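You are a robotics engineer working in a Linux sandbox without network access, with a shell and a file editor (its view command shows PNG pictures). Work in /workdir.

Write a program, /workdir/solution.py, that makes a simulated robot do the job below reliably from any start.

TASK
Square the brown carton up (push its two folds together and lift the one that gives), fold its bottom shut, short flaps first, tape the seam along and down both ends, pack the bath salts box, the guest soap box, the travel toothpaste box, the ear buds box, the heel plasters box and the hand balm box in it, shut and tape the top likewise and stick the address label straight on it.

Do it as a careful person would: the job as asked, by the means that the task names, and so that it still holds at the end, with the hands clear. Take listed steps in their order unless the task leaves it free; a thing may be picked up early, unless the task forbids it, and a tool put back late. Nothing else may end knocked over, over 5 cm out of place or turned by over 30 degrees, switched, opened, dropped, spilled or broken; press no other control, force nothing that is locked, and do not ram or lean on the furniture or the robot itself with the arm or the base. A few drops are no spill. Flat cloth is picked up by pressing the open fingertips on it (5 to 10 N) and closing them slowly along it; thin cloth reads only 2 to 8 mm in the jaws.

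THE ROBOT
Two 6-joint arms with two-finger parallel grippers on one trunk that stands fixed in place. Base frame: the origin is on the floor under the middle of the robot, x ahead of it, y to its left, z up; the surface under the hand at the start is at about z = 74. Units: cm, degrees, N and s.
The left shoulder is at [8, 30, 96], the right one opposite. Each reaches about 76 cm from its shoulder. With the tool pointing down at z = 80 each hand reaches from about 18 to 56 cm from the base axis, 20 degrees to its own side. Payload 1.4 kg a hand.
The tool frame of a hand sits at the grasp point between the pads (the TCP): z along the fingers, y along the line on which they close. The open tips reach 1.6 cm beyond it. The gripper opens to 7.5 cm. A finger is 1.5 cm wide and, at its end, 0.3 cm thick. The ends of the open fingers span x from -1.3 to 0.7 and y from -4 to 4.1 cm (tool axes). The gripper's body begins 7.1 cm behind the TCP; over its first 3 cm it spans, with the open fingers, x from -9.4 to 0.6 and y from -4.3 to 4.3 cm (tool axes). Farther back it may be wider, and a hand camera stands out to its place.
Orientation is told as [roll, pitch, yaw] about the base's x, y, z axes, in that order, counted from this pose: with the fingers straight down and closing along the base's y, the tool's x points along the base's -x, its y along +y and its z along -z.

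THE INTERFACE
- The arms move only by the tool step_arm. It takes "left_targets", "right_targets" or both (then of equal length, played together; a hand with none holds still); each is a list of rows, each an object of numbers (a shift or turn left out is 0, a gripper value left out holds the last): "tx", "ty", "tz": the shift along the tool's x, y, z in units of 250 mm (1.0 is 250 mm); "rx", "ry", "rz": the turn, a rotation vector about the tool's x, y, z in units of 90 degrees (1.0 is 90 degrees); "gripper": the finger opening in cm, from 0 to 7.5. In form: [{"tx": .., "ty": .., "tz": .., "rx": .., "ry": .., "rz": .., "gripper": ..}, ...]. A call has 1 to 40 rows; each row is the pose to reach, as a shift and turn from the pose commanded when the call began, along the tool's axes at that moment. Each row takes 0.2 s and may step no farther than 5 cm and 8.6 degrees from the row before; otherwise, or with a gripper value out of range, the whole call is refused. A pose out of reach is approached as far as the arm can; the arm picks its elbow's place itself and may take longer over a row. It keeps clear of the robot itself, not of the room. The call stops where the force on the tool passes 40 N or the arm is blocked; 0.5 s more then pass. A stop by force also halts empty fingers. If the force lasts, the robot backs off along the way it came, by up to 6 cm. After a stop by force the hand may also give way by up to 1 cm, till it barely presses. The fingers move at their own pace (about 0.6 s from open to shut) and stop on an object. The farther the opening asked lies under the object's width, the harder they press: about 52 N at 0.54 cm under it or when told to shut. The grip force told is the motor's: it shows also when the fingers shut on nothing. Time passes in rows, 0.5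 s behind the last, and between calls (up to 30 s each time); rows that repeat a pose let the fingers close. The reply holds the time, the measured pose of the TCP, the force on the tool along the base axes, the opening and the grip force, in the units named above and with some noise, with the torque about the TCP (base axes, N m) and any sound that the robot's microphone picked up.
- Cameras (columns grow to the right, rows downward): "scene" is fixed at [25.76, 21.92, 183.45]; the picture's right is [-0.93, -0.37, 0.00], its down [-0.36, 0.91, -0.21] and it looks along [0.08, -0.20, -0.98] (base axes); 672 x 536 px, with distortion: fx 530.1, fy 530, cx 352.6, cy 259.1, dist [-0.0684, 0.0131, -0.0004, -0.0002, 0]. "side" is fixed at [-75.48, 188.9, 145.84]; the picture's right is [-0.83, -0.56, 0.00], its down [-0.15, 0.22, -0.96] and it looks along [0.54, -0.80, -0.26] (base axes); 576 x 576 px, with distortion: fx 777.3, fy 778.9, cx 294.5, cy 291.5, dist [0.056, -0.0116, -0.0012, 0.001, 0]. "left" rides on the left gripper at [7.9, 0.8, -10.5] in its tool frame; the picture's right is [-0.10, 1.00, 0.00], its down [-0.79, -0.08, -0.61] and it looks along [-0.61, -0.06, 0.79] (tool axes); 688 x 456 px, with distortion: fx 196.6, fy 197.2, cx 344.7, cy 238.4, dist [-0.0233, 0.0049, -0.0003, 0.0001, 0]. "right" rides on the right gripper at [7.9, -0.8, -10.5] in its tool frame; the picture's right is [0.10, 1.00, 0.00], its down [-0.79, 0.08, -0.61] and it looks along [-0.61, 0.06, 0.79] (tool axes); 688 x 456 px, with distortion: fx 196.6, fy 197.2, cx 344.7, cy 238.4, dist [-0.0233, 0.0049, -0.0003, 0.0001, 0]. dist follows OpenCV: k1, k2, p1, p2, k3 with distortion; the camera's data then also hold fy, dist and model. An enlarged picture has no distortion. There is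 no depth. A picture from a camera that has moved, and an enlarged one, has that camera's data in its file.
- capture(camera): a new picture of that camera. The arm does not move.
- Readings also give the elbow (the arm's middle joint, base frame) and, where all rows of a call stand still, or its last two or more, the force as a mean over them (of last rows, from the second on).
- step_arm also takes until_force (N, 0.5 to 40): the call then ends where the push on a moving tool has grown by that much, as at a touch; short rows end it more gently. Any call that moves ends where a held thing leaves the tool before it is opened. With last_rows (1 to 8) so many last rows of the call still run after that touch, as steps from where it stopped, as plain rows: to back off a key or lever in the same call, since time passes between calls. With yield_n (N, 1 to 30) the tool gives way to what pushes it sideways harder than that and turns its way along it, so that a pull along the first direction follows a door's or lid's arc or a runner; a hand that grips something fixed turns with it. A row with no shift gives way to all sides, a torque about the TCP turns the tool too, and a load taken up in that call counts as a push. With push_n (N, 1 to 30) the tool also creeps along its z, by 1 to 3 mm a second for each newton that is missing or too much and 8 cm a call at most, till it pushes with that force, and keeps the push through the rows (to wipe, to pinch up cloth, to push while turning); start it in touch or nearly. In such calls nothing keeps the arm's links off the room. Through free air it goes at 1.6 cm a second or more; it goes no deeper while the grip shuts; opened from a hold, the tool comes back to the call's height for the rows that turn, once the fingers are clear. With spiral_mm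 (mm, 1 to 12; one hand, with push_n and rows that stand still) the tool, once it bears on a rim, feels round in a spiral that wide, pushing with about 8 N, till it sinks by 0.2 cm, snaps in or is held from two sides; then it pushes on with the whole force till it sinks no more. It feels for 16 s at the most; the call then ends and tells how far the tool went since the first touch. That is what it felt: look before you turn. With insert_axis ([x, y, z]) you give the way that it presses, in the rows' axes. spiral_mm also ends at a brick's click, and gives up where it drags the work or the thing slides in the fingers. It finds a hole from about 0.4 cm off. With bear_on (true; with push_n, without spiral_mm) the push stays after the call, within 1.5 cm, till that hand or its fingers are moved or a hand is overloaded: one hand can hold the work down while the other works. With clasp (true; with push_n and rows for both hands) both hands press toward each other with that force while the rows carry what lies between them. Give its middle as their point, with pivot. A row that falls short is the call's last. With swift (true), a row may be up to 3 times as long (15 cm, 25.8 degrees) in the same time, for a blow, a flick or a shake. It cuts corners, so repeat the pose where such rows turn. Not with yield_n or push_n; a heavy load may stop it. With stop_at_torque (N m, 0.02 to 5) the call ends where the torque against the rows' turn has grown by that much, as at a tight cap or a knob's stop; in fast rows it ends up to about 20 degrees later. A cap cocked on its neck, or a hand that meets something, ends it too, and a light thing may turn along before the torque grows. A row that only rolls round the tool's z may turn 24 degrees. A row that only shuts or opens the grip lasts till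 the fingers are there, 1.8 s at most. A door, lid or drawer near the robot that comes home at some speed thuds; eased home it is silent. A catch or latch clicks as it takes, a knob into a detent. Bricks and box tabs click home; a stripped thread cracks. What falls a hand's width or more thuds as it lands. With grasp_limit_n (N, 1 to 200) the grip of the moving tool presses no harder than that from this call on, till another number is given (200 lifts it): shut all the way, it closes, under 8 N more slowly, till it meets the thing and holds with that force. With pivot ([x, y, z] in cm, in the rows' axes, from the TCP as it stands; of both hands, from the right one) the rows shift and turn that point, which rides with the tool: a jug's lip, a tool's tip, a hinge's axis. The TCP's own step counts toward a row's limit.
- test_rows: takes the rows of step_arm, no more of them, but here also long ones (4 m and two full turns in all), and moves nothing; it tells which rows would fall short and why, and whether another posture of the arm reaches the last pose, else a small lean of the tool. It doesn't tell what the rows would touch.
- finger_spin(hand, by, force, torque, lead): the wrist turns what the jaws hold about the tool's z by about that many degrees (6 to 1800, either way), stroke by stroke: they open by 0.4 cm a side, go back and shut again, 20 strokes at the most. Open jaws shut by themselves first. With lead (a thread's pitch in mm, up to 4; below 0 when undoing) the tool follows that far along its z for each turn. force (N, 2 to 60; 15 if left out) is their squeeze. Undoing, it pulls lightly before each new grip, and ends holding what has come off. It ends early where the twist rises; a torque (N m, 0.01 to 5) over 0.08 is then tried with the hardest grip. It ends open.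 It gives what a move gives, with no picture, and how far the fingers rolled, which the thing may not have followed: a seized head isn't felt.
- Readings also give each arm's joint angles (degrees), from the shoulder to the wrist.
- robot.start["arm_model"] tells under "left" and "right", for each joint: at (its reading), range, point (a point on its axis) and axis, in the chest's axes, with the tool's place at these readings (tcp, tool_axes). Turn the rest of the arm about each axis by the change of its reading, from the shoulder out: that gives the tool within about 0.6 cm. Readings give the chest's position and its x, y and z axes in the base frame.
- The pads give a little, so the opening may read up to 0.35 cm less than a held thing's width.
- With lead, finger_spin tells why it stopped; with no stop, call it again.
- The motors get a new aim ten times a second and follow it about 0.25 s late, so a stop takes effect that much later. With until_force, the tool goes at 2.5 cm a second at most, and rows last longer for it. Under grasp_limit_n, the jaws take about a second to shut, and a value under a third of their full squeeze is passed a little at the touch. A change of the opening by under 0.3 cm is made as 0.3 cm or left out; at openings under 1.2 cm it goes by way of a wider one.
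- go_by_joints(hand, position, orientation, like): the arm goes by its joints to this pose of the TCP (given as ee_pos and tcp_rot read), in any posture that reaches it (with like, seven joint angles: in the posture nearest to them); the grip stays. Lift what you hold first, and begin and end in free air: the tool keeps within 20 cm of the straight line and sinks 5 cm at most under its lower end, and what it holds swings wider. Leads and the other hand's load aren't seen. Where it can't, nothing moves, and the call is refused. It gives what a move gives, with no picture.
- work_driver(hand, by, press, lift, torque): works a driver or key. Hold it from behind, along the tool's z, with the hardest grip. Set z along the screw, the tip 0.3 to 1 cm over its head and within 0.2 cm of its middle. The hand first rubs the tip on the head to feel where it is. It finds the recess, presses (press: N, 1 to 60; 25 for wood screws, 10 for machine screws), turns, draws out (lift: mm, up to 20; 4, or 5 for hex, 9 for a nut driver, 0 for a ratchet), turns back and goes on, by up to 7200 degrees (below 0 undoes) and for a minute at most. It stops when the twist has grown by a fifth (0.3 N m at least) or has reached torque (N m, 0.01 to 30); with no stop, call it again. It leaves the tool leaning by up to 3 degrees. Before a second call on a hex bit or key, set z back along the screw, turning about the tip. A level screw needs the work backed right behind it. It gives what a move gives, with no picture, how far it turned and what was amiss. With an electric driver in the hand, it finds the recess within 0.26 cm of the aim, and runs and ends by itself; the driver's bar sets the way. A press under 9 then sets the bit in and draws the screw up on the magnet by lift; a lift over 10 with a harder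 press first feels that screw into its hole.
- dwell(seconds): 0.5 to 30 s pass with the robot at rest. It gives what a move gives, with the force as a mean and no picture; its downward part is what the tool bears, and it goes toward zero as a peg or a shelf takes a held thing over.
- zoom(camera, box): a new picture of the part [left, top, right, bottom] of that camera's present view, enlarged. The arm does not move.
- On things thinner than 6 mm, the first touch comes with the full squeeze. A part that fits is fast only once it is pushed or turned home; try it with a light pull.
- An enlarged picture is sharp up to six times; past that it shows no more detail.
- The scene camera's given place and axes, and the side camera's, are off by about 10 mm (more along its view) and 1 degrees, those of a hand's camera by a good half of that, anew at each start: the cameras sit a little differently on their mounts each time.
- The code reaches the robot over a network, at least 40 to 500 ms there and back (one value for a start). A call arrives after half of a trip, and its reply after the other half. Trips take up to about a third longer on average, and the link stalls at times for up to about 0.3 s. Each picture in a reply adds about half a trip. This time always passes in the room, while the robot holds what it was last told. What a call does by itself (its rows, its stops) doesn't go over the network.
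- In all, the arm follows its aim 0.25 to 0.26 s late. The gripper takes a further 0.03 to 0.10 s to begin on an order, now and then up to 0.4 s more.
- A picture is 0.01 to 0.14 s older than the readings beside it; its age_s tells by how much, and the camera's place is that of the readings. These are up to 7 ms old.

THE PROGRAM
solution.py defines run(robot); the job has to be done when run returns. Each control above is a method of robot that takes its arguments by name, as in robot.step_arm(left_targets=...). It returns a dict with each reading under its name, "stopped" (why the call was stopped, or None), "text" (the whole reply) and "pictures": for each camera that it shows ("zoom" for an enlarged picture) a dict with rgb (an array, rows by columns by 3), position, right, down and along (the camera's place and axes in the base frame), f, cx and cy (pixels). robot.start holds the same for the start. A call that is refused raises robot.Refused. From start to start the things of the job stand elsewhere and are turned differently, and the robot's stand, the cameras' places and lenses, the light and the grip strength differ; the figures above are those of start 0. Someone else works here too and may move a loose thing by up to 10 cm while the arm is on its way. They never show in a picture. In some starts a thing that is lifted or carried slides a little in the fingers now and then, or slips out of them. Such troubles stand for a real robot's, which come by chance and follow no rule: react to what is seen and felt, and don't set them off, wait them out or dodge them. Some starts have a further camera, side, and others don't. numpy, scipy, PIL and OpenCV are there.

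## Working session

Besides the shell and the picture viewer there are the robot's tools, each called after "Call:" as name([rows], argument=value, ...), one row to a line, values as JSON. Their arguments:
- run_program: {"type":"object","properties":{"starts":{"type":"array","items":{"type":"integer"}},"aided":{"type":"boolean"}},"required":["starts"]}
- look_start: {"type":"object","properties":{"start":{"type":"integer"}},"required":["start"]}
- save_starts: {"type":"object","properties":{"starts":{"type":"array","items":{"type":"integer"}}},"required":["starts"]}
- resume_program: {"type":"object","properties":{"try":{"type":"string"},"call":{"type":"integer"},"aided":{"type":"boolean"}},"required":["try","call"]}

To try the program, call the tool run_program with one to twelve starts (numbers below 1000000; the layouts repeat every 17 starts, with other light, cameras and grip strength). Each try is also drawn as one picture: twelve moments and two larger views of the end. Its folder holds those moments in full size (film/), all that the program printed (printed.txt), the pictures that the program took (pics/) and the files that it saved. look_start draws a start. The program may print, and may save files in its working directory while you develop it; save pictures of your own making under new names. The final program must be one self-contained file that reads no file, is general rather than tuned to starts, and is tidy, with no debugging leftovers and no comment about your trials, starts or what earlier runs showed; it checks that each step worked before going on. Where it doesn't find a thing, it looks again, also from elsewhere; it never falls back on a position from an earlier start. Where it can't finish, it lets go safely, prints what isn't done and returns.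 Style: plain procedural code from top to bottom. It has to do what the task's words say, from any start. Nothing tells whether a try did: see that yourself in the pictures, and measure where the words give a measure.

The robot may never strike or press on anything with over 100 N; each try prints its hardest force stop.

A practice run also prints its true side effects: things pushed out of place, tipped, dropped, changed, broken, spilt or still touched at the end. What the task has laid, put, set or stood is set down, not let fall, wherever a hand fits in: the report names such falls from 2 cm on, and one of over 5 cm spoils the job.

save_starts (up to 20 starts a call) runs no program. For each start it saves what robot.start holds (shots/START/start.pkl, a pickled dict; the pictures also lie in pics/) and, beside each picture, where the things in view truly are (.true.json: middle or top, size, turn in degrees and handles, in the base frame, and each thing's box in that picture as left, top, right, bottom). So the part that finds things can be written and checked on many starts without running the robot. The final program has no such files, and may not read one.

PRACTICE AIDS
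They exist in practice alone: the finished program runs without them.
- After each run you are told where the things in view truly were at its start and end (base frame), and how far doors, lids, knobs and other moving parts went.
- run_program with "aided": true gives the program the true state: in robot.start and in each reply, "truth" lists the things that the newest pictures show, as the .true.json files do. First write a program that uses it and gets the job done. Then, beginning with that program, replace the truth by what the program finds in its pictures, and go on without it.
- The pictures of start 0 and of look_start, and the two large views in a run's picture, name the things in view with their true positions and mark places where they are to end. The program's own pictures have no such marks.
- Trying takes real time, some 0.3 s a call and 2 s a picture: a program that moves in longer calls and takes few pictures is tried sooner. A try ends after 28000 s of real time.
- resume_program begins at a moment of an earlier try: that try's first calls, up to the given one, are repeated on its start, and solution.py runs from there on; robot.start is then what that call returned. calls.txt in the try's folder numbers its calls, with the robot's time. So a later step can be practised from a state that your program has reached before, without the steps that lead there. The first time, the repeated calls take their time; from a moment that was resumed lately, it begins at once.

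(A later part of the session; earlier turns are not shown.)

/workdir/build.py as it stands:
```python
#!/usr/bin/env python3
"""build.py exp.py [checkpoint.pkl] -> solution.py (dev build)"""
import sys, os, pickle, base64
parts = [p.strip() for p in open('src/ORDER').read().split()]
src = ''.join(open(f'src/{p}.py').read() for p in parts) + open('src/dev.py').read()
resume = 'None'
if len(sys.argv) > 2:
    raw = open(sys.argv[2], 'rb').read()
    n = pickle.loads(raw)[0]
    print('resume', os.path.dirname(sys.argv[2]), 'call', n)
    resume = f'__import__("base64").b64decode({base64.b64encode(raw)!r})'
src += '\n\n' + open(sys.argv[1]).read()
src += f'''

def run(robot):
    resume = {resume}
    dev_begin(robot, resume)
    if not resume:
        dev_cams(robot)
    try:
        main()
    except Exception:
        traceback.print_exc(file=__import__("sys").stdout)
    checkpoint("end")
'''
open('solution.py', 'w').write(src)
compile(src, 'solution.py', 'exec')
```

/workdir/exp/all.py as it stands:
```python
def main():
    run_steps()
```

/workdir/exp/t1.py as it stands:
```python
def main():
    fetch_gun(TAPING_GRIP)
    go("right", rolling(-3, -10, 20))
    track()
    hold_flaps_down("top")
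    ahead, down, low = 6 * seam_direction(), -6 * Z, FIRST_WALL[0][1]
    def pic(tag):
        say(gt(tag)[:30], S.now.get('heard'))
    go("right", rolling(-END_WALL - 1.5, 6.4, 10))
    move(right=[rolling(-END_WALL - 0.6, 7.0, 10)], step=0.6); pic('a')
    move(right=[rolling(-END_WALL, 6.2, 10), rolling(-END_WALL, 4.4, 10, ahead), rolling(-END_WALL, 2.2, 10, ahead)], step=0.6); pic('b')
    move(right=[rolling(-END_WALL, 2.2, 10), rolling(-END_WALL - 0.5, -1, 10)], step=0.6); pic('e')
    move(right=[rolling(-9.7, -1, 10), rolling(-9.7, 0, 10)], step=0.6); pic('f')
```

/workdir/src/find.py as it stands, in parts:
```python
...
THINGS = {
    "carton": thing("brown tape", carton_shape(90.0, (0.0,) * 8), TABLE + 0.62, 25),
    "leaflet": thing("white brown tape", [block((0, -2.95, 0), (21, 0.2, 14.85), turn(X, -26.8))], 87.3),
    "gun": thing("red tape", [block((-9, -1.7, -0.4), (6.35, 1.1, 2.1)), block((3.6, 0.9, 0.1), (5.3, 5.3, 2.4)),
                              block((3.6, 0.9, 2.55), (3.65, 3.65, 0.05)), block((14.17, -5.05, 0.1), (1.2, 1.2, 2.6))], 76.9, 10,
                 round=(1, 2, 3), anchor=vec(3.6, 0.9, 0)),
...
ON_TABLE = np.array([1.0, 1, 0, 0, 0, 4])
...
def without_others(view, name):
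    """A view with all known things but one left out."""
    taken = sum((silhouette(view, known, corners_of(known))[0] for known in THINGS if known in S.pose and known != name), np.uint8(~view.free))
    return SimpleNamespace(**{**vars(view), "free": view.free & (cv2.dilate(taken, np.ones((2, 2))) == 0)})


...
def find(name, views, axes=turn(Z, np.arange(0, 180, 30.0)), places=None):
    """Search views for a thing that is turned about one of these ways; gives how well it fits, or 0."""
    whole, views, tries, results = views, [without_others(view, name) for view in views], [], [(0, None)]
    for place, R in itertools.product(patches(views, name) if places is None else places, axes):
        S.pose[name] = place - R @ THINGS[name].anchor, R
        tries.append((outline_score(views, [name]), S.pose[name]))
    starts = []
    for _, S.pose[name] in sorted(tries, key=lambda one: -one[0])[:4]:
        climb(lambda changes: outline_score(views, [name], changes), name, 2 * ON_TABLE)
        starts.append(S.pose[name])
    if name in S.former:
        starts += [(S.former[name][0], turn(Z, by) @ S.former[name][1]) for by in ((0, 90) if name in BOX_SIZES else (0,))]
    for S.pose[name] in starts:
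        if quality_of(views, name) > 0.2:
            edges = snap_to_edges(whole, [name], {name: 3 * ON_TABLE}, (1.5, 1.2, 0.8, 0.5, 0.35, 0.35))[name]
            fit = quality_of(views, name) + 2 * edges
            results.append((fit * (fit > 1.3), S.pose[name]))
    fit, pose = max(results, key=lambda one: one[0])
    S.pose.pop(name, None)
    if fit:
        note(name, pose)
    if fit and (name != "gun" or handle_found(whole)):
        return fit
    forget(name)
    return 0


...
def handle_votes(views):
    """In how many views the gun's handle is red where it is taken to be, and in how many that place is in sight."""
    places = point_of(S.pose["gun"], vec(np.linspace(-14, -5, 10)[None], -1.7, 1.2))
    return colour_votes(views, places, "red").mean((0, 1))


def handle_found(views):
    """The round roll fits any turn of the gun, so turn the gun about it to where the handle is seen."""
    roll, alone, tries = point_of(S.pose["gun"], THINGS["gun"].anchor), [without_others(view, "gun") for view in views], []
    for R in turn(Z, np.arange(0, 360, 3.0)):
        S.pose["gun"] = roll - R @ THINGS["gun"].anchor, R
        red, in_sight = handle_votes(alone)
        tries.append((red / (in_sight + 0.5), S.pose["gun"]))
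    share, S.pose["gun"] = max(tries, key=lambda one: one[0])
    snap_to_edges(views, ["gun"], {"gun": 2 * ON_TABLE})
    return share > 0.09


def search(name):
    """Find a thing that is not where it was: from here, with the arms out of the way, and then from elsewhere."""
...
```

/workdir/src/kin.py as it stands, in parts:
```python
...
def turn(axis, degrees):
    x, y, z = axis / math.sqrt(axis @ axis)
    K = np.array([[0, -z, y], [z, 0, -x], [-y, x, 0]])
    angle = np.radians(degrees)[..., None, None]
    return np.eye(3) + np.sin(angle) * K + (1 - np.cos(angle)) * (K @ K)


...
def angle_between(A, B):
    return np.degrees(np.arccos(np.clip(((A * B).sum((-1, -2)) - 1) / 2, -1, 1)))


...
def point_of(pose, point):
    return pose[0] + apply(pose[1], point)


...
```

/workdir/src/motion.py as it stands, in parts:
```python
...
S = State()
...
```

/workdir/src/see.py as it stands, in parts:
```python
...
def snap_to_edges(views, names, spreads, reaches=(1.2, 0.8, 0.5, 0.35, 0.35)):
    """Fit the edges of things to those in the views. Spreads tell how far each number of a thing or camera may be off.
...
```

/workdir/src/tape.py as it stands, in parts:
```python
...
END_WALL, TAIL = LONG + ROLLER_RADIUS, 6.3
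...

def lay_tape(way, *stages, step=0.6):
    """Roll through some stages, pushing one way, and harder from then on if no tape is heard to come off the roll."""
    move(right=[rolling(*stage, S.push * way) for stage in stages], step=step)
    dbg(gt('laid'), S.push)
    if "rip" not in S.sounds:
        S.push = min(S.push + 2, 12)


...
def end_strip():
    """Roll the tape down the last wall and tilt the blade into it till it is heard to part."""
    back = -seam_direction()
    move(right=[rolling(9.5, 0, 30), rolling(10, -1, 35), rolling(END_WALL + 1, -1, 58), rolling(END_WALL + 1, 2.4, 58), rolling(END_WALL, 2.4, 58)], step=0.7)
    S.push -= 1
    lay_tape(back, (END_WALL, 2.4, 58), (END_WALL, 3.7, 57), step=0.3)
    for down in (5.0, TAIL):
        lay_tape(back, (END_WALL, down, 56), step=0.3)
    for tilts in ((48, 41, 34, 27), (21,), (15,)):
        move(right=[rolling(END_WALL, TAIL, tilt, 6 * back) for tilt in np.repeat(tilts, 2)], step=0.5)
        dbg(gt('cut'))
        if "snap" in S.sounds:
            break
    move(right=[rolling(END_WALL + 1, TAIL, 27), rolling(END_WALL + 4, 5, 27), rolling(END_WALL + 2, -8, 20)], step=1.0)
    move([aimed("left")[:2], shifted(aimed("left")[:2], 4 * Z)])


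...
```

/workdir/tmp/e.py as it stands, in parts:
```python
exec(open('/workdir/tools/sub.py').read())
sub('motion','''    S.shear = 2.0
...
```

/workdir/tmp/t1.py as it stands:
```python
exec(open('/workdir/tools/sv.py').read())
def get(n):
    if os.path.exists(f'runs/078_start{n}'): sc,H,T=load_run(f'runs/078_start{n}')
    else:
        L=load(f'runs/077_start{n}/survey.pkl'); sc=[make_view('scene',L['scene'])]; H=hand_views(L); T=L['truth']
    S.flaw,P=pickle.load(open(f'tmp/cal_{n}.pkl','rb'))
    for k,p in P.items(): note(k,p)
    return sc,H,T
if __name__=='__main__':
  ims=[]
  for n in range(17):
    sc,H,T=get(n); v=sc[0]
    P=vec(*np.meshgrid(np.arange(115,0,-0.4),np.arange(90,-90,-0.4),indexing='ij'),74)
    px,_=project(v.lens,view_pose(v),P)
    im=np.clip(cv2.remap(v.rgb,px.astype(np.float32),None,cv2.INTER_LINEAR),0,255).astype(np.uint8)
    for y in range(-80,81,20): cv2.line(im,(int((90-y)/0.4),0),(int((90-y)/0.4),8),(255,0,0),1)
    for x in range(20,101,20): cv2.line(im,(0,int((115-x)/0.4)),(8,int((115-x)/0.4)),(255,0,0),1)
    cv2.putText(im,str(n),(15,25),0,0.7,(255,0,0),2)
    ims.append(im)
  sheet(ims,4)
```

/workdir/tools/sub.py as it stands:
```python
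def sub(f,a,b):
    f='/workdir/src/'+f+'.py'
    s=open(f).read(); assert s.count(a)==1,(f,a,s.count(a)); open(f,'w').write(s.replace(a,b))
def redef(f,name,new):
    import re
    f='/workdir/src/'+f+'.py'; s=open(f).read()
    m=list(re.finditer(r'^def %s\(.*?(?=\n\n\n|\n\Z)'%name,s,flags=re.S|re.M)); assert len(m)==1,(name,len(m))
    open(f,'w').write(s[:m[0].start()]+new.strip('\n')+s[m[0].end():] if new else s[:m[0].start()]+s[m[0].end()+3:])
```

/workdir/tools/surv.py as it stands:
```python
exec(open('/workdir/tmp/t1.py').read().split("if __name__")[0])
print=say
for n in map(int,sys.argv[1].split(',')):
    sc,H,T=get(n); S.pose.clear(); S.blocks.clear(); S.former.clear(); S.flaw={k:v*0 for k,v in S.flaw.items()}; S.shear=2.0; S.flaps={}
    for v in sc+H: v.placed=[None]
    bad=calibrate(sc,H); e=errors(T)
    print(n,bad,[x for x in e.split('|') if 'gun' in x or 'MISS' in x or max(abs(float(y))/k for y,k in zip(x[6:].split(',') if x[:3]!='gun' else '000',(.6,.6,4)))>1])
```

```bash
cd /workdir && cat runs/112_start24/log.txt | cut -c1-200 | tail -32; sleep 150; grep -v "^ ca" tmp/surv.out
```

```text
337 TRACK true [49.8 -8.2 86.6] hd -26 up [ 0.  0. -1.] th 87 fb=53 ft=2 lb=89 rb=91 | prior (0.1,0.3,-0.0) hd 0.4 sh -1 lb+4 | seen (0.1,0.3,-0.0) hd 0.4 sh -1 lb+4 0.83
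339 SEEN gun 0.0,0.6,-1 moved 0.2
343 SEEN gun 0.2,0.2,1 moved 0.4
350 in hand fit 84.8
350 INHAND gun prior [-0.6  0.4  0.6] seen [-0.4  0.4  0.4] turned 1.5
352 TRACK true [49.8 -8.2 86.6] hd -26 up [-0.  0. -1.] th 87 bb=34 fb=53 lb=89 rb=91 | prior (0.1,0.3,-0.0) hd 0.3 sh -1 lb+4 | seen (0.1,0.2,-0.0) hd 0.2 sh 0 lb+4 0.88
  [call 359 heard: rip]
359 press roller [-11.6   0.4  -5.1] b=8 C [45.8, -15.5, 86.6] -26.0
  [call 360 heard: rip]
361 above roller [-11.4   0.5   1.7] b=12 C [45.8, -15.6, 86.6] -26.0
  [call 362 heard: rip]
362 landed roller [-9.2  0.   0.4] b=11 C [46.1, -15.1, 86.6] -26.0
  [call 363 heard: rip]
363 laid roller [-7.5 -0.2  0.1] b=12 C [46.1, -15.0, 86.6] -26.0 8
  [call 364 heard: rip, rip]
364 laid roller [-0.6 -0.1  0.1] b=12 C [46.1, -15.0, 86.6] -26.0 8
  [call 369 heard: rip, rip, rip, rip]
369 laid roller [ 9.   0.3 -0.1] b=30 C [46.1, -15.0, 86.6] -26.0 8
369 hold 2.8
  [call 375 heard: rip, rip]
375 laid roller [12.   0.2 -3.2] b=58 C [46.1, -15.0, 86.6] -26.0 7
376 laid roller [12.   0.1 -4.4] b=57 C [46.1, -15.0, 86.6] -26.0 7
  [call 377 heard: rip]
377 laid roller [11.4  0.6 -5.7] b=58 C [46.5, -15.6, 86.6] -24.0 9
  [call 378 heard: snap]
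378 cut roller [11.8 -0.3 -5.6] b=28 C [46.7, -15.5, 86.6] -23.0
392 TRACK true [50.  -8.6 86.6] hd -23 up [-0.  0. -1.] th 87 fb=90 lb=90 rb=91 | prior (-0.1,0.7,-0.0) hd -2.4 sh 0  | seen (0.0,0.2,-0.0) hd 0.1 sh -1  0.67
393 brighter [-2.4 -3.1 -2.5 -2.5 -2.9] redder [1.9 1.9 1.9 2.  2.1]
397 brighter [-2.5 -2.4 -2.8] redder [1.9 2.  2.1]
403 brighter [1.7 1.6 2.7] redder [-0.2 -0.4 -0.6]
DONE tape the bottom cpu 5 == checkpoint 09 at call 403 t=971.0
== checkpoint end at call 404 t=971.0
0 [] ['gun 0.2,-0.1,1']
1 [] []
2 [] []
3 [] []
4 [] ['gun 0.1,0.1,-2']
5 [] ['gun -0.0,0.7,-10']
6 [] []
7 [] ['bath  -0.2,0.7,-0', 'gun 0.0,0.6,-6', 'label -0.1,0.7,1']
8 [] []
9 [] []
10 [] ['gun 0.2,-0.1,-1', 'leafl 0.8,0.1,0']
11 [] []
12 [] ['gun 0.0,-0.0,0']
13 [] []
14 [] ['gun 0.1,-0.1,-1']
15 [] ['gun 0.1,0.1,-2']
16 [] ['gun 0.1,-0.4,1']
```

```bash
cd /workdir && export OMP_NUM_THREADS=1 OPENBLAS_NUM_THREADS=1; python3 - <<'E'
exec(open('/workdir/tools/sub.py').read())
redef('find','handle_found','''def handle_found(views):
    """The round roll fits any turn of the gun, so turn the gun about it to where the handle is seen."""
    before, anchor = S.pose["gun"], THINGS["gun"].anchor
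    alone, tries = [without_others(view, "gun") for view in views], []
    for R in turn(Z, np.arange(0, 360, 3.0)):
        S.pose["gun"] = point_of(before, anchor) - R @ anchor, R
        red, in_sight = handle_votes(alone)
        tries.append((red / (in_sight + 0.5), S.pose["gun"]))
    share, pose = max(tries, key=lambda one: one[0])
    S.pose["gun"] = pose if angle_between(pose[1], before[1]) > 15 else before
    snap_to_edges(views, ["gun"], {"gun": 2 * ON_TABLE})
    return share > 0.09
''')
sub('tape','''    lay_tape(back, (END_WALL, 2.4, 58), (END_WALL, 3.7, 57), step=0.3)
    for down in (5.0, TAIL):
        lay_tape(back, (END_WALL, down, 56), step=0.3)
''','''    lay_tape(back, (END_WALL, 2.4, 58), (END_WALL, 2.4, 58), (END_WALL, 4.6, 57))
    lay_tape(back, (END_WALL, TAIL, 55), (END_WALL, TAIL, 55))
''')
sub('tape','''def lay_tape(way, *stages, step=0.6):''','''def lay_tape(way, *stages):''')
sub('tape','''for stage in stages], step=step)''','''for stage in stages], step=0.55)''')
E
python3 tools/surv.py 5,7 | grep -v "^ ca"; rm -f log.txt; python3 build.py exp/all.py
```

```text
5 [] ['gun 0.2,0.2,-1']
7 [] ['gun 0.1,0.2,0']
```

Call:
run_program(starts=[18,29,30,32,33,34,37,38,39,41,44,48], aided=true)

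```text
start 18: the program ran to its end; ended at 2518 s after 1112 calls; force stops 0; side effects: none; picture: runs/113_start18/film.png
truly, at the start (base frame, cm): brown carton middle [48.7, 7.1, 74.2], turned -86.0 degrees; bath salts box middle [40.3, 48.9, 76.0], turned -84.0 degrees; brown carton inside top [44.2, 6.7, 81.8], turned -86.0 degrees; guest soap box middle [49.9, 40.6, 75.5], turned 144.0 degrees; travel toothpaste box middle [69.3, 14.7, 75.4], turned -65.0 degrees; ear buds box middle [69.6, -2.4, 75.9], turned -159.0 degrees; heel plasters box middle [45.1, 27.2, 75.2], turned 50.0 degrees; hand balm box middle [56.5, -26.3, 76.0], turned 57.0 degrees; address label middle [61.7, 40.8, 81.5], turned -101.0 degrees; brown carton back bottom flap middle [40.9, -8.5, 75.1], turned to 0.0 degrees (shut 90.0, open 0.0); brown carton right bottom flap middle [41.5, -12.0, 74.4], turned to -0.0 degrees (shut 90.0, open 0.0); brown carton front bottom flap middle [39.8, 6.4, 74.2], turned to 0.0 degrees (shut 90.0, open 0.0); brown carton left bottom flap middle [40.0, 10.0, 74.8], turned to 0.0 degrees (shut 90.0, open 0.0); brown carton back wall middle [49.7, -7.9, 75.1], turned to 178.0 degrees (shut 90.0, open 0.0); brown carton left wall middle [48.4, 10.6, 74.8], turned to 2.0 degrees (shut 90.0, open 0.0); brown carton back top flap middle [58.6, -7.3, 75.1], turned to 0.0 degrees (shut 90.0, open 0.0)
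truly, at the end (base frame, cm): brown carton middle [52.4, -1.4, 79.2], turned -28.0 degrees; bath salts box middle [48.7, -4.7, 76.6], turned -28.0 degrees; brown carton inside top [48.8, -8.2, 74.8], turned -28.0 degrees; guest soap box middle [54.1, -12.8, 76.2], turned 149.0 degrees; travel toothpaste box middle [43.3, -9.3, 76.2], turned 156.0 degrees; ear buds box middle [49.7, -5.9, 80.4], turned -117.0 degrees; heel plasters box middle [57.0, -8.3, 75.9], turned -28.0 degrees; hand balm box middle [46.5, -12.4, 79.3], turned 156.0 degrees; address label middle [50.7, -4.9, 84.5], turned -118.0 degrees; red tape gun middle [51.8, -39.7, 76.9], turned -7.0 degrees; brown carton back wall middle [45.7, -15.2, 79.2], turned to 91.9 degrees (shut 90.0, open 0.0); brown carton back top flap middle [47.5, -11.8, 84.3], turned to 90.3 degrees (shut 90.0, open 0.0); brown carton right top flap middle [55.5, -11.8, 83.9], turned to 90.0 degrees (shut 90.0, open 0.0); brown carton left top flap middle [42.6, -4.8, 83.9], turned to 90.0 degrees (shut 90.0, open 0.0); label feeder middle [64.2, 40.3, 77.7], turned -101.0 degrees; brown carton back bottom flap middle [47.5, -11.8, 74.2], turned to 90.0 degrees (shut 90.0, open 0.0)
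truly, parts that move: brown carton back bottom flap turns from 90 (shut) to 0 (open) degrees: 0 at the start, -11.7 to 90.4 on the way, 90 at the end; brown carton right bottom flap turns from 90 (shut) to 0 (open) degrees: -0 at the start, -0.1 to 148.7 on the way, 89.7 at the end; brown carton front bottom flap turns from 90 (shut) to 0 (open) degrees: 0 at the start, -1.2 to 90.4 on the way, 90 at the end; brown carton left bottom flap turns from 90 (shut) to 0 (open) degrees: 0 at the start, -0.1 to 152.3 on the way, 89.7 at the end; brown carton back wall turns from 90 (shut) to 0 (open) degrees: 178 at the start, 51.2 to 178 on the way, 91.9 at the end; brown carton left wall turns from 90 (shut) to 0 (open) degrees: 2 at the start, 2 to 128.8 on the way, 88.1 at the end; brown carton back top flap turns from 90 (shut) to 0 (open) degrees: 0 at the start, -3.3 to 90.3 on the way, 90.3 at the end; brown carton left top flap turns from 90 (shut) to 0 (open) degrees: 0 at the start, 0 to 131 on the way, 90 at the end
132 make room Trouble: the ear buds box has moved
245 square the carton up Trouble: the carton stays flat
ALL DONE

start 29: the program ran to its end; ended at 2716 s after 1004 calls; force stops 0; side effects: none; picture: runs/113_start29/film.png
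truly, at the start (base frame, cm): brown carton middle [49.0, 7.5, 74.2], turned -90.0 degrees; bath salts box middle [36.9, 27.2, 76.0], turned 73.0 degrees; brown carton inside top [44.5, 7.5, 81.8], turned -90.0 degrees; guest soap box middle [41.4, 49.0, 75.5], turned 18.0 degrees; travel toothpaste box middle [69.6, 23.5, 75.4], turned -2.0 degrees; ear buds box middle [66.8, -0.1, 75.9], turned -74.0 degrees; heel plasters box middle [47.0, 23.4, 75.2], turned -113.0 degrees; hand balm box middle [69.6, -22.5, 76.0], turned 86.0 degrees; address label middle [61.5, 37.5, 81.5], turned -90.0 degrees; brown carton back bottom flap middle [40.1, -7.5, 75.1], turned to 0.0 degrees (shut 90.0, open 0.0); brown carton right bottom flap middle [40.5, -11.0, 74.4], turned to -0.0 degrees (shut 90.0, open 0.0); brown carton front bottom flap middle [40.1, 7.5, 74.2], turned to 0.0 degrees (shut 90.0, open 0.0); brown carton left bottom flap middle [40.5, 11.0, 74.8], turned to 0.0 degrees (shut 90.0, open 0.0); brown carton back wall middle [49.0, -7.5, 75.1], turned to 178.0 degrees (shut 90.0, open 0.0); brown carton left wall middle [49.0, 11.0, 74.8], turned to 2.0 degrees (shut 90.0, open 0.0); brown carton back top flap middle [57.9, -7.5, 75.1], turned to 0.0 degrees (shut 90.0, open 0.0)
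truly, at the end (base frame, cm): brown carton middle [52.5, -1.2, 79.2], turned -27.0 degrees; bath salts box middle [49.1, -5.0, 76.6], turned 148.0 degrees; brown carton inside top [48.9, -8.0, 74.8], turned -27.0 degrees; guest soap box middle [54.2, -13.3, 76.2], turned -29.0 degrees; travel toothpaste box middle [43.8, -9.3, 76.2], turned 153.0 degrees; ear buds box middle [50.0, -6.0, 80.4], turned 63.0 degrees; heel plasters box middle [57.0, -8.4, 75.9], turned 156.0 degrees; hand balm box middle [46.8, -12.5, 79.3], turned 154.0 degrees; address label middle [50.5, -4.6, 84.5], turned -118.0 degrees; red tape gun middle [52.5, -37.4, 76.9], turned 4.0 degrees; brown carton back wall middle [45.9, -15.1, 79.2], turned to 92.0 degrees (shut 90.0, open 0.0); brown carton back top flap middle [47.6, -11.7, 84.3], turned to 90.3 degrees (shut 90.0, open 0.0); brown carton right top flap middle [55.7, -11.6, 83.9], turned to 90.0 degrees (shut 90.0, open 0.0); label feeder middle [64.1, 37.5, 77.7], turned -90.0 degrees; brown carton left top flap middle [42.7, -4.7, 83.9], turned to 90.0 degrees (shut 90.0, open 0.0); brown carton back bottom flap middle [47.6, -11.7, 74.2], turned to 90.0 degrees (shut 90.0, open 0.0)
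truly, parts that move: brown carton back bottom flap turns from 90 (shut) to 0 (open) degrees: 0 at the start, -11.6 to 90.4 on the way, 90 at the end; brown carton right bottom flap turns from 90 (shut) to 0 (open) degrees: -0 at the start, -0 to 150.6 on the way, 89.7 at the end; brown carton front bottom flap turns from 90 (shut) to 0 (open) degrees: 0 at the start, -0.6 to 90.3 on the way, 90 at the end; brown carton left bottom flap turns from 90 (shut) to 0 (open) degrees: 0 at the start, 0 to 144.8 on the way, 89.7 at the end; brown carton back wall turns from 90 (shut) to 0 (open) degrees: 178 at the start, 45.6 to 178 on the way, 92 at the end; brown carton left wall turns from 90 (shut) to 0 (open) degrees: 2 at the start, 2 to 134.4 on the way, 88 at the end; brown carton back top flap turns from 90 (shut) to 0 (open) degrees: 0 at the start, -3 to 90.3 on the way, 90.3 at the end; brown carton left top flap turns from 90 (shut) to 0 (open) degrees: 0 at the start, 0 to 131.1 on the way, 90 at the end
110 make room Trouble: the hand balm box has moved
ALL DONE

start 30: the program ran to its end; ended at 2373 s after 938 calls; force stops 0; side effects: none; picture: runs/113_start30/film.png
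truly, at the start (base frame, cm): brown carton middle [39.3, -1.3, 74.2], turned -77.0 degrees; bath salts box middle [36.5, 36.9, 76.0], turned -139.0 degrees; brown carton inside top [34.9, -2.3, 81.8], turned -77.0 degrees; guest soap box middle [45.5, 24.9, 75.5], turned 130.0 degrees; travel toothpaste box middle [65.3, 3.5, 75.4], turned -91.0 degrees; ear buds box middle [66.1, -13.7, 75.9], turned -32.0 degrees; heel plasters box middle [52.5, 38.8, 75.2], turned 90.0 degrees; hand balm box middle [47.6, -33.8, 76.0], turned -98.0 degrees; address label middle [66.6, 25.9, 81.5], turned -119.0 degrees; brown carton front bottom flap middle [30.6, -3.4, 74.2], turned to 0.0 degrees (shut 90.0, open 0.0); brown carton left bottom flap middle [30.2, 0.2, 74.8], turned to 0.0 degrees (shut 90.0, open 0.0); brown carton back bottom flap middle [34.1, -17.9, 75.1], turned to 0.0 degrees (shut 90.0, open 0.0); brown carton left wall middle [38.5, 2.1, 74.8], turned to 2.0 degrees (shut 90.0, open 0.0); brown carton back wall middle [42.7, -15.9, 75.1], turned to 178.0 degrees (shut 90.0, open 0.0); brown carton right bottom flap middle [35.3, -21.3, 74.4], turned to -0.0 degrees (shut 90.0, open 0.0); brown carton right wall middle [43.6, -19.3, 74.4], turned to 2.0 degrees (shut 90.0, open 0.0)
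truly, at the end (base frame, cm): brown carton middle [52.4, -0.8, 79.2], turned -27.0 degrees; bath salts box middle [49.0, -4.7, 76.6], turned -30.0 degrees; brown carton inside top [49.0, -7.7, 74.8], turned -27.0 degrees; guest soap box middle [54.2, -12.9, 76.2], turned 150.0 degrees; travel toothpaste box middle [43.7, -9.0, 76.2], turned 154.0 degrees; ear buds box middle [49.7, -5.5, 80.4], turned -119.0 degrees; heel plasters box middle [57.0, -7.6, 75.9], turned -29.0 degrees; hand balm box middle [46.9, -11.8, 79.3], turned 153.0 degrees; address label middle [50.6, -4.4, 84.5], turned -116.0 degrees; brown carton back wall middle [45.9, -14.8, 79.2], turned to 92.0 degrees (shut 90.0, open 0.0); brown carton back top flap middle [47.7, -11.4, 84.3], turned to 90.1 degrees (shut 90.0, open 0.0); red tape gun middle [53.0, -50.8, 76.9], turned 15.0 degrees; brown carton right top flap middle [55.7, -11.2, 83.9], turned to 90.1 degrees (shut 90.0, open 0.0); brown carton left top flap middle [42.6, -4.4, 83.9], turned to 90.0 degrees (shut 90.0, open 0.0); brown carton back bottom flap middle [47.7, -11.4, 74.2], turned to 90.0 degrees (shut 90.0, open 0.0); brown carton front top flap middle [50.7, -4.3, 84.3], turned to 90.3 degrees (shut 90.0, open 0.0)
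truly, parts that move: brown carton front bottom flap turns from 90 (shut) to 0 (open) degrees: 0 at the start, -0.9 to 90.4 on the way, 90 at the end; brown carton left bottom flap turns from 90 (shut) to 0 (open) degrees: 0 at the start, 0 to 152.8 on the way, 89.7 at the end; brown carton back bottom flap turns from 90 (shut) to 0 (open) degrees: 0 at the start, -11.1 to 90.4 on the way, 90 at the end; brown carton left wall turns from 90 (shut) to 0 (open) degrees: 2 at the start, 2 to 134.9 on the way, 88 at the end; brown carton back wall turns from 90 (shut) to 0 (open) degrees: 178 at the start, 45.1 to 178 on the way, 92 at the end; brown carton right bottom flap turns from 90 (shut) to 0 (open) degrees: -0 at the start, -0.1 to 149.6 on the way, 89.7 at the end; brown carton right wall turns from 90 (shut) to 0 (open) degrees: 2 at the start, 2 to 134.9 on the way, 88 at the end; brown carton left top flap turns from 90 (shut) to 0 (open) degrees: 0 at the start, 0 to 131.1 on the way, 90 at the end
ALL DONE

start 32: the program ran to its end; ended at 2677 s after 1034 calls; force stops 0; side effects: none; picture: runs/113_start32/film.png
truly, at the start (base frame, cm): brown carton middle [43.4, 7.9, 74.2], turned -93.0 degrees; bath salts box middle [34.0, 47.4, 76.0], turned 15.0 degrees; brown carton inside top [38.9, 8.2, 81.8], turned -93.0 degrees; guest soap box middle [42.6, 27.7, 75.5], turned -23.0 degrees; travel toothpaste box middle [54.3, 49.5, 75.4], turned -22.0 degrees; ear buds box middle [67.0, -2.9, 75.9], turned -99.0 degrees; heel plasters box middle [42.6, 38.6, 75.2], turned 9.0 degrees; hand balm box middle [62.5, -12.2, 76.0], turned -179.0 degrees; address label middle [56.1, 34.1, 81.5], turned -115.0 degrees; red tape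 gun middle [46.1, -42.0, 76.9], turned 0.0 degrees; brown carton right bottom flap middle [33.9, -10.1, 74.4], turned to -0.0 degrees (shut 90.0, open 0.0); brown carton right wall middle [42.4, -10.6, 74.4], turned to 2.0 degrees (shut 90.0, open 0.0); brown carton back bottom flap middle [33.7, -6.6, 75.1], turned to 0.0 degrees (shut 90.0, open 0.0); brown carton back wall middle [42.6, -7.0, 75.1], turned to 178.0 degrees (shut 90.0, open 0.0); brown carton back top flap middle [51.5, -7.5, 75.1], turned to 0.0 degrees (shut 90.0, open 0.0)
truly, at the end (base frame, cm): brown carton middle [52.5, -1.4, 79.2], turned -27.0 degrees; bath salts box middle [49.0, -5.2, 76.6], turned -30.0 degrees; brown carton inside top [49.0, -8.3, 74.8], turned -27.0 degrees; guest soap box middle [54.6, -12.9, 76.2], turned -27.0 degrees; travel toothpaste box middle [43.4, -9.3, 76.2], turned 142.0 degrees; ear buds box middle [50.3, -6.4, 80.4], turned -116.0 degrees; heel plasters box middle [57.3, -8.0, 75.9], turned -27.0 degrees; hand balm box middle [47.0, -12.8, 79.2], turned -24.0 degrees; address label middle [50.7, -4.9, 84.5], turned -117.0 degrees; red tape gun middle [46.3, -42.4, 76.9], turned -1.0 degrees; brown carton back wall middle [45.9, -15.3, 79.2], turned to 92.0 degrees (shut 90.0, open 0.0); brown carton back top flap middle [47.6, -11.9, 84.3], turned to 90.3 degrees (shut 90.0, open 0.0); label feeder middle [58.5, 33.0, 77.7], turned -115.0 degrees; brown carton right top flap middle [55.7, -11.9, 83.9], turned to 90.0 degrees (shut 90.0, open 0.0); brown carton left top flap middle [42.7, -4.9, 83.9], turned to 90.0 degrees (shut 90.0, open 0.0); brown carton back bottom flap middle [47.6, -11.9, 74.2], turned to 90.0 degrees (shut 90.0, open 0.0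)
truly, parts that move: brown carton right bottom flap turns from 90 (shut) to 0 (open) degrees: -0 at the start, -0 to 149.5 on the way, 89.7 at the end; brown carton right wall turns from 90 (shut) to 0 (open) degrees: 2 at the start, 2 to 131.9 on the way, 88 at the end; brown carton back bottom flap turns from 90 (shut) to 0 (open) degrees: 0 at the start, -12.2 to 90.3 on the way, 90 at the end; brown carton back wall turns from 90 (shut) to 0 (open) degrees: 178 at the start, 48.1 to 178 on the way, 92 at the end; brown carton back top flap turns from 90 (shut) to 0 (open) degrees: 0 at the start, -4.2 to 90.3 on the way, 90.3 at the end; brown carton left wall turns from 90 (shut) to 0 (open) degrees: 2 at the start, 2 to 131.9 on the way, 88 at the end; brown carton left bottom flap turns from 90 (shut) to 0 (open) degrees: 0 at the start, 0 to 144.8 on the way, 89.7 at the end; brown carton left top flap turns from 90 (shut) to 0 (open) degrees: 0 at the start, 0 to 132.3 on the way, 90 at the end
559 pack the travel toothpaste box Trouble: a move was stopped
684 pack the bath salts box Trouble: a move was stopped
ALL DONE

start 33: the program ran to its end; ended at 1764 s after 810 calls; force stops 0; side effects: none; picture: runs/113_start33/film.png
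truly, at the start (base frame, cm): brown carton middle [36.6, 10.4, 74.2], turned -105.0 degrees; bath salts box middle [34.6, 58.5, 76.0], turned 52.0 degrees; brown carton inside top [32.3, 11.6, 81.8], turned -105.0 degrees; guest soap box middle [25.4, 31.3, 75.5], turned -176.0 degrees; travel toothpaste box middle [51.7, 30.1, 75.4], turned -143.0 degrees; ear buds box middle [52.4, -9.7, 75.9], turned -122.0 degrees; heel plasters box middle [28.2, 44.5, 75.2], turned -124.0 degrees; hand balm box middle [24.6, -22.5, 76.0], turned 33.0 degrees; address label middle [44.9, 44.3, 81.5], turned -85.0 degrees; red tape gun middle [42.8, -36.1, 76.9], turned 8.0 degrees; brown carton left bottom flap middle [29.3, 16.0, 74.8], turned to 0.0 degrees (shut 90.0, open 0.0); label feeder middle [47.5, 44.5, 77.7], turned -85.0 degrees; brown carton front bottom flap middle [28.0, 12.8, 74.2], turned to 0.0 degrees (shut 90.0, open 0.0); brown carton right top flap middle [39.9, -9.6, 74.4], turned to -0.0 degrees (shut 90.0, open 0.0); brown carton right wall middle [31.7, -7.4, 74.4], turned to 2.0 degrees (shut 90.0, open 0.0); brown carton left wall middle [37.5, 13.8, 74.8], turned to 2.0 degrees (shut 90.0, open 0.0)
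truly, at the end (base frame, cm): brown carton middle [53.6, -23.1, 74.2], turned -72.0 degrees; bath salts box middle [34.6, 58.5, 76.0], turned 52.0 degrees; brown carton inside top [49.3, -24.4, 81.8], turned -72.0 degrees; guest soap box middle [25.4, 31.3, 75.5], turned -176.0 degrees; travel toothpaste box middle [51.7, 30.1, 75.4], turned -143.0 degrees; ear buds box middle [63.4, -40.3, 75.9], turned 170.0 degrees; heel plasters box middle [28.2, 44.5, 75.2], turned -124.0 degrees; hand balm box middle [27.1, -31.4, 76.0], turned 32.0 degrees; address label middle [44.9, 44.3, 81.5], turned -85.0 degrees; red tape gun middle [42.9, -55.4, 76.9], turned 35.0 degrees; label feeder middle [47.5, 44.5, 77.7], turned -85.0 degrees
truly, parts that move: brown carton left bottom flap turns from 90 (shut) to 0 (open) degrees: 0 at the start, 0 to 150.3 on the way, 89.9 at the end; brown carton front bottom flap turns from 90 (shut) to 0 (open) degrees: 0 at the start, -1.1 to 90.4 on the way, 90.1 at the end; brown carton right top flap turns from 90 (shut) to 0 (open) degrees: -0 at the start, -0 to 0.4 on the way, 0.4 at the end; brown carton right wall turns from 90 (shut) to 0 (open) degrees: 2 at the start, 2 to 135 on the way, 87.4 at the end; brown carton left wall turns from 90 (shut) to 0 (open) degrees: 2 at the start, 2 to 135 on the way, 87.4 at the end; brown carton back top flap turns from 90 (shut) to 0 (open) degrees: 0 at the start, -3.5 to 2 on the way, -1 at the end; brown carton back wall turns from 90 (shut) to 0 (open) degrees: 178 at the start, 45 to 178 on the way, 92.6 at the end; brown carton right bottom flap turns from 90 (shut) to 0 (open) degrees: -0 at the start, -0 to 151.8 on the way, 90.6 at the end
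94 make room Trouble: the hand balm box has moved
520 turn the carton over Trouble: the fingers missed the flap
537 turn the carton over Trouble: the fingers missed the flap
616 turn the carton over Trouble: the fingers missed the flap
691 turn the carton over Trouble: the fingers missed the flap
772 turn the carton over Trouble: the fingers missed the flap
GAVE UP turn the carton over

start 34: the program did not end by itself; ended at 2228 s after 966 calls; force stops 1, the hardest at 40 N; side effects: parcel label is still touched; picture: runs/113_start34/film.png
truly, at the start (base frame, cm): brown carton middle [39.8, 4.5, 74.2], turned -59.0 degrees; bath salts box middle [43.3, 26.3, 76.0], turned -60.0 degrees; brown carton inside top [36.0, 2.2, 81.8], turned -59.0 degrees; guest soap box middle [31.6, 27.5, 75.5], turned -6.0 degrees; travel toothpaste box middle [60.0, 16.1, 75.4], turned -26.0 degrees; ear buds box middle [63.2, 4.4, 75.9], turned 141.0 degrees; heel plasters box middle [38.9, 44.4, 75.2], turned 6.0 degrees; hand balm box middle [27.3, -25.2, 76.0], turned 65.0 degrees; address label middle [63.1, 33.4, 81.5], turned -91.0 degrees; brown carton left bottom flap middle [30.7, 3.1, 74.8], turned to 0.0 degrees (shut 90.0, open 0.0); brown carton front bottom flap middle [32.2, -0.1, 74.2], turned to 0.0 degrees (shut 90.0, open 0.0); brown carton left wall middle [38.0, 7.5, 74.8], turned to 2.0 degrees (shut 90.0, open 0.0); brown carton back bottom flap middle [40.0, -12.9, 75.1], turned to 0.0 degrees (shut 90.0, open 0.0); brown carton left top flap middle [45.3, 11.9, 74.8], turned to 0.0 degrees (shut 90.0, open 0.0); brown carton back wall middle [47.6, -8.3, 75.1], turned to 178.0 degrees (shut 90.0, open 0.0); brown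 carton front top flap middle [47.4, 9.1, 74.2], turned to 0.0 degrees (shut 90.0, open 0.0)
truly, at the end (base frame, cm): brown carton middle [52.7, -0.9, 79.2], turned -28.0 degrees; bath salts box middle [49.7, -4.6, 76.6], turned -28.0 degrees; brown carton inside top [49.0, -7.6, 74.8], turned -28.0 degrees; guest soap box middle [53.2, -13.1, 76.2], turned -26.0 degrees; travel toothpaste box middle [43.7, -8.6, 76.1], turned 151.0 degrees; ear buds box middle [50.0, -5.3, 80.4], turned -119.0 degrees; heel plasters box middle [56.7, -8.9, 75.9], turned -28.0 degrees; hand balm box middle [46.8, -11.0, 79.6], turned -25.0 degrees; address label middle [50.6, -4.4, 84.6], turned -119.0 degrees; brown carton front top flap middle [50.8, -4.2, 84.3], turned to 90.3 degrees (shut 90.0, open 0.0); brown carton right top flap middle [55.7, -11.4, 83.9], turned to 90.0 degrees (shut 90.0, open 0.0); brown carton back top flap middle [47.7, -11.3, 84.3], turned to 90.2 degrees (shut 90.0, open 0.0); brown carton left top flap middle [42.9, -4.2, 83.9], turned to 90.0 degrees (shut 90.0, open 0.0); brown carton right wall middle [59.1, -13.1, 79.2], turned to 87.6 degrees (shut 90.0, open 0.0); brown carton front bottom flap middle [50.8, -4.2, 74.2], turned to 90.0 degrees (shut 90.0, open 0.0); brown carton back wall middle [45.9, -14.7, 79.2], turned to 92.4 degrees (shut 90.0, open 0.0)
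truly, parts that move: brown carton left bottom flap turns from 90 (shut) to 0 (open) degrees: 0 at the start, -0.5 to 147.3 on the way, 89.7 at the end; brown carton front bottom flap turns from 90 (shut) to 0 (open) degrees: 0 at the start, -1.5 to 90.3 on the way, 90 at the end; brown carton left wall turns from 90 (shut) to 0 (open) degrees: 2 at the start, 2 to 135 on the way, 87.6 at the end; brown carton back bottom flap turns from 90 (shut) to 0 (open) degrees: 0 at the start, -11.1 to 90.3 on the way, 90 at the end; brown carton left top flap turns from 90 (shut) to 0 (open) degrees: 0 at the start, 0 to 146.4 on the way, 90 at the end; brown carton back wall turns from 90 (shut) to 0 (open) degrees: 178 at the start, 45 to 178 on the way, 92.4 at the end; brown carton front top flap turns from 90 (shut) to 0 (open) degrees: 0 at the start, -0.8 to 90.3 on the way, 90.3 at the end; brown carton back top flap turns from 90 (shut) to 0 (open) degrees: 0 at the start, -2.9 to 90.3 on the way, 90.2 at the end

start 37: the program did not end by itself; ended at 2074 s after 863 calls; force stops 0; side effects: parcel label is still touched; picture: runs/113_start37/film.png
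truly, at the start (base frame, cm): brown carton middle [43.6, 1.1, 74.2], turned -86.0 degrees; bath salts box middle [46.0, 23.7, 76.0], turned 5.0 degrees; brown carton inside top [39.2, 0.8, 81.8], turned -86.0 degrees; guest soap box middle [47.3, 33.7, 75.5], turned 4.0 degrees; travel toothpaste box middle [63.1, 9.1, 75.4], turned -94.0 degrees; ear buds box middle [66.1, -11.2, 75.9], turned 135.0 degrees; heel plasters box middle [33.7, 30.7, 75.2], turned 24.0 degrees; hand balm box middle [33.7, -32.5, 76.0], turned 17.0 degrees; address label middle [58.7, 35.6, 81.5], turned -112.0 degrees; brown carton back bottom flap middle [35.7, -14.4, 75.1], turned to 0.0 degrees (shut 90.0, open 0.0); brown carton right bottom flap middle [36.4, -17.9, 74.4], turned to -0.0 degrees (shut 90.0, open 0.0); brown carton back wall middle [44.6, -13.8, 75.1], turned to 178.0 degrees (shut 90.0, open 0.0); brown carton front bottom flap middle [34.8, 0.6, 74.2], turned to 0.0 degrees (shut 90.0, open 0.0); brown carton right wall middle [44.8, -17.4, 74.4], turned to 2.0 degrees (shut 90.0, open 0.0); brown carton left bottom flap middle [34.9, 4.1, 74.8], turned to 0.0 degrees (shut 90.0, open 0.0); brown carton left wall middle [43.4, 4.6, 74.8], turned to 2.0 degrees (shut 90.0, open 0.0)
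truly, at the end (base frame, cm): brown carton middle [52.4, -1.1, 79.2], turned -27.0 degrees; bath salts box middle [49.3, -4.6, 76.6], turned 148.0 degrees; brown carton inside top [48.9, -7.9, 74.8], turned -27.0 degrees; guest soap box middle [53.9, -13.2, 76.2], turned -35.0 degrees; travel toothpaste box middle [43.5, -9.0, 76.2], turned 153.0 degrees; ear buds box middle [49.7, -5.9, 80.4], turned -117.0 degrees; heel plasters box middle [57.0, -7.9, 75.9], turned -29.0 degrees; hand balm box middle [46.7, -11.6, 79.3], turned 153.0 degrees; address label middle [50.6, -4.6, 84.6], turned -117.0 degrees; brown carton front top flap middle [50.7, -4.5, 84.3], turned to 90.3 degrees (shut 90.0, open 0.0); brown carton right top flap middle [55.6, -11.5, 83.9], turned to 90.0 degrees (shut 90.0, open 0.0); brown carton back top flap middle [47.6, -11.6, 84.3], turned to 90.2 degrees (shut 90.0, open 0.0); brown carton left top flap middle [42.6, -4.6, 83.9], turned to 90.0 degrees (shut 90.0, open 0.0); brown carton front bottom flap middle [50.7, -4.5, 74.2], turned to 90.0 degrees (shut 90.0, open 0.0); brown carton right wall middle [59.1, -13.1, 79.2], turned to 88.1 degrees (shut 90.0, open 0.0); brown carton right bottom flap middle [55.6, -11.5, 74.5], turned to 89.7 degrees (shut 90.0, open 0.0)
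truly, parts that move: brown carton back bottom flap turns from 90 (shut) to 0 (open) degrees: 0 at the start, -11.6 to 90.4 on the way, 90 at the end; brown carton right bottom flap turns from 90 (shut) to 0 (open) degrees: -0 at the start, -0 to 150.7 on the way, 89.7 at the end; brown carton back wall turns from 90 (shut) to 0 (open) degrees: 178 at the start, 45 to 178 on the way, 91.9 at the end; brown carton front bottom flap turns from 90 (shut) to 0 (open) degrees: 0 at the start, -1.3 to 90.4 on the way, 90 at the end; brown carton right wall turns from 90 (shut) to 0 (open) degrees: 2 at the start, 2 to 134.9 on the way, 88.1 at the end; brown carton left bottom flap turns from 90 (shut) to 0 (open) degrees: 0 at the start, -0.3 to 151.4 on the way, 89.7 at the end; brown carton left wall turns from 90 (shut) to 0 (open) degrees: 2 at the start, 2 to 134.9 on the way, 88.1 at the end; brown carton left top flap turns from 90 (shut) to 0 (open) degrees: 0 at the start, 0 to 131.3 on the way, 90 at the end
solution.py:2982: RuntimeWarning: invalid value encountered in arccos
  return f"(hd {heading_of(z):.0f} lean {np.degrees(np.arccos(-z[2])):.0f} q {joints_at(hand, P)[3:].round(0)})"

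start 38: the program ran to its end; ended at 2347 s after 1027 calls; force stops 0; side effects: none; picture: runs/113_start38/film.png
truly, at the start (base frame, cm): brown carton middle [41.7, 0.3, 74.2], turned -63.0 degrees; bath salts box middle [36.9, 39.8, 76.0], turned -112.0 degrees; brown carton inside top [37.7, -1.7, 81.8], turned -63.0 degrees; guest soap box middle [38.3, 29.3, 75.5], turned 3.0 degrees; travel toothpaste box middle [63.6, 15.8, 75.4], turned 111.0 degrees; ear buds box middle [60.9, -27.8, 75.9], turned -164.0 degrees; heel plasters box middle [52.5, 19.9, 75.2], turned 0.0 degrees; hand balm box middle [34.5, -29.7, 76.0], turned -136.0 degrees; address label middle [60.7, 33.7, 81.5], turned -106.0 degrees; brown carton left bottom flap middle [32.5, -0.3, 74.8], turned to 0.0 degrees (shut 90.0, open 0.0); brown carton front bottom flap middle [33.7, -3.7, 74.2], turned to 0.0 degrees (shut 90.0, open 0.0); brown carton left wall middle [40.1, 3.5, 74.8], turned to 2.0 degrees (shut 90.0, open 0.0); brown carton back bottom flap middle [40.5, -17.1, 75.1], turned to 0.0 degrees (shut 90.0, open 0.0); brown carton left top flap middle [47.7, 7.3, 74.8], turned to 0.0 degrees (shut 90.0, open 0.0); brown carton back wall middle [48.4, -13.1, 75.1], turned to 178.0 degrees (shut 90.0, open 0.0); brown carton front top flap middle [49.6, 4.3, 74.2], turned to 0.0 degrees (shut 90.0, open 0.0)
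truly, at the end (base frame, cm): brown carton middle [51.9, -1.4, 79.2], turned -29.0 degrees; bath salts box middle [49.0, -5.0, 76.6], turned -28.0 degrees; brown carton inside top [48.1, -8.1, 74.8], turned -29.0 degrees; guest soap box middle [52.7, -13.4, 76.2], turned -28.0 degrees; travel toothpaste box middle [43.1, -9.1, 76.2], turned -28.0 degrees; ear buds box middle [49.0, -6.3, 80.4], turned -119.0 degrees; heel plasters box middle [56.6, -8.1, 75.9], turned -28.0 degrees; hand balm box middle [45.6, -12.4, 79.3], turned 152.0 degrees; address label middle [50.4, -4.8, 84.5], turned -119.0 degrees; red tape gun middle [50.3, -44.3, 76.9], turned 0.0 degrees; brown carton back wall middle [44.9, -15.1, 79.2], turned to 92.4 degrees (shut 90.0, open 0.0); brown carton back top flap middle [46.8, -11.8, 84.3], turned to 90.2 degrees (shut 90.0, open 0.0); brown carton right top flap middle [54.8, -12.0, 83.9], turned to 90.1 degrees (shut 90.0, open 0.0); label feeder middle [63.2, 33.0, 77.7], turned -106.0 degrees; brown carton left top flap middle [42.0, -4.6, 83.9], turned to 90.0 degrees (shut 90.0, open 0.0); brown carton back bottom flap middle [46.8, -11.8, 74.2], turned to 90.0 degrees (shut 90.0, open 0.0)
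truly, parts that move: brown carton left bottom flap turns from 90 (shut) to 0 (open) degrees: 0 at the start, 0 to 152 on the way, 89.7 at the end; brown carton front bottom flap turns from 90 (shut) to 0 (open) degrees: 0 at the start, -1.4 to 90.4 on the way, 90 at the end; brown carton left wall turns from 90 (shut) to 0 (open) degrees: 2 at the start, 2 to 135 on the way, 87.6 at the end; brown carton back bottom flap turns from 90 (shut) to 0 (open) degrees: 0 at the start, -11.9 to 90.4 on the way, 90 at the end; brown carton left top flap turns from 90 (shut) to 0 (open) degrees: 0 at the start, 0 to 146.4 on the way, 90 at the end; brown carton back wall turns from 90 (shut) to 0 (open) degrees: 178 at the start, 45 to 178 on the way, 92.4 at the end; brown carton front top flap turns from 90 (shut) to 0 (open) degrees: 0 at the start, -1.5 to 90.3 on the way, 90.3 at the end; brown carton back top flap turns from 90 (shut) to 0 (open) degrees: 0 at the start, -3.7 to 90.3 on the way, 90.2 at the end
674 pack the bath salts box Trouble: a move was stopped
ALL DONE

start 39: the program ran to its end; ended at 444 s after 236 calls; force stops 0; side effects: none; picture: runs/113_start39/film.png
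truly, at the start (base frame, cm): brown carton middle [50.3, 3.5, 74.2], turned -90.0 degrees; bath salts box middle [52.3, 31.6, 76.0], turned -140.0 degrees; brown carton inside top [45.8, 3.5, 81.8], turned -90.0 degrees; guest soap box middle [43.6, 20.6, 75.5], turned 149.0 degrees; travel toothpaste box middle [70.2, 3.2, 75.4], turned -93.0 degrees; ear buds box middle [60.4, -30.4, 75.9], turned 28.0 degrees; heel plasters box middle [54.5, 46.1, 75.2], turned -149.0 degrees; hand balm box middle [46.7, -31.2, 76.0], turned -75.0 degrees; address label middle [69.8, 25.5, 81.5], turned -74.0 degrees; brown carton left bottom flap middle [41.8, 7.0, 74.8], turned to 0.0 degrees (shut 90.0, open 0.0); brown carton front bottom flap middle [41.4, 3.5, 74.2], turned to 0.0 degrees (shut 90.0, open 0.0); brown carton back bottom flap middle [41.3, -11.5, 75.1], turned to 0.0 degrees (shut 90.0, open 0.0); brown carton left wall middle [50.3, 7.0, 74.8], turned to 2.0 degrees (shut 90.0, open 0.0); brown carton right bottom flap middle [41.7, -15.0, 74.4], turned to -0.0 degrees (shut 90.0, open 0.0); brown carton back wall middle [50.2, -11.5, 75.1], turned to 178.0 degrees (shut 90.0, open 0.0); brown carton left top flap middle [58.8, 7.0, 74.8], turned to 0.0 degrees (shut 90.0, open 0.0)
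truly, at the end (base frame, cm): brown carton middle [50.0, 3.5, 74.2], turned -91.0 degrees; bath salts box middle [59.3, 26.1, 76.0], turned -139.0 degrees; brown carton inside top [45.5, 3.5, 81.8], turned -91.0 degrees; guest soap box middle [42.7, 37.7, 75.5], turned -177.0 degrees; travel toothpaste box middle [75.4, 5.3, 75.4], turned -74.0 degrees; ear buds box middle [63.2, -36.4, 75.9], turned -6.0 degrees; heel plasters box middle [54.5, 46.1, 75.2], turned -149.0 degrees; hand balm box middle [47.9, -36.4, 76.0], turned 171.0 degrees; address label middle [69.8, 25.5, 81.5], turned -74.0 degrees; red tape gun middle [42.8, -52.3, 76.9], turned 54.0 degrees; brown carton right bottom flap middle [41.3, -15.0, 74.4], turned to -0.0 degrees (shut 90.0, open 0.0); brown carton back bottom flap middle [41.0, -11.4, 75.1], turned to 0.0 degrees (shut 90.0, open 0.0); brown carton right wall middle [49.8, -15.1, 74.4], turned to 2.0 degrees (shut 90.0, open 0.0); brown carton back wall middle [49.8, -11.5, 75.1], turned to 178.0 degrees (shut 90.0, open 0.0); brown carton left bottom flap middle [41.5, 7.1, 74.8], turned to 0.0 degrees (shut 90.0, open 0.0); brown carton right top flap middle [58.3, -15.1, 74.4], turned to -0.0 degrees (shut 90.0, open 0.0)
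truly, parts that move: brown carton left bottom flap turns from 90 (shut) to 0 (open) degrees: 0 at the start, 0 to 0 on the way, 0 at the end; brown carton front bottom flap turns from 90 (shut) to 0 (open) degrees: 0 at the start, 0 to 0 on the way, 0 at the end; brown carton back bottom flap turns from 90 (shut) to 0 (open) degrees: 0 at the start, 0 to 0 on the way, 0 at the end; brown carton left wall turns from 90 (shut) to 0 (open) degrees: 2 at the start, 2 to 2 on the way, 2 at the end; brown carton right bottom flap turns from 90 (shut) to 0 (open) degrees: -0 at the start, -0 to -0 on the way, -0 at the end; brown carton back wall turns from 90 (shut) to 0 (open) degrees: 178 at the start, 178 to 178 on the way, 178 at the end; brown carton left top flap turns from 90 (shut) to 0 (open) degrees: 0 at the start, 0 to 0 on the way, 0 at the end; brown carton right wall turns from 90 (shut) to 0 (open) degrees: 2 at the start, 2 to 2 on the way, 2 at the end
95 make room Trouble: a move was stopped
185 make room Trouble: the fingers missed the travel toothpaste box
205 make room Trouble: no hand reaches the travel toothpaste box
217 make room Trouble: no hand reaches the travel toothpaste box
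229 make room Trouble: no hand reaches the travel toothpaste box
GAVE UP make room

start 41: the program ran to its end; ended at 2321 s after 956 calls; force stops 0; side effects: none; picture: runs/113_start41/film.png
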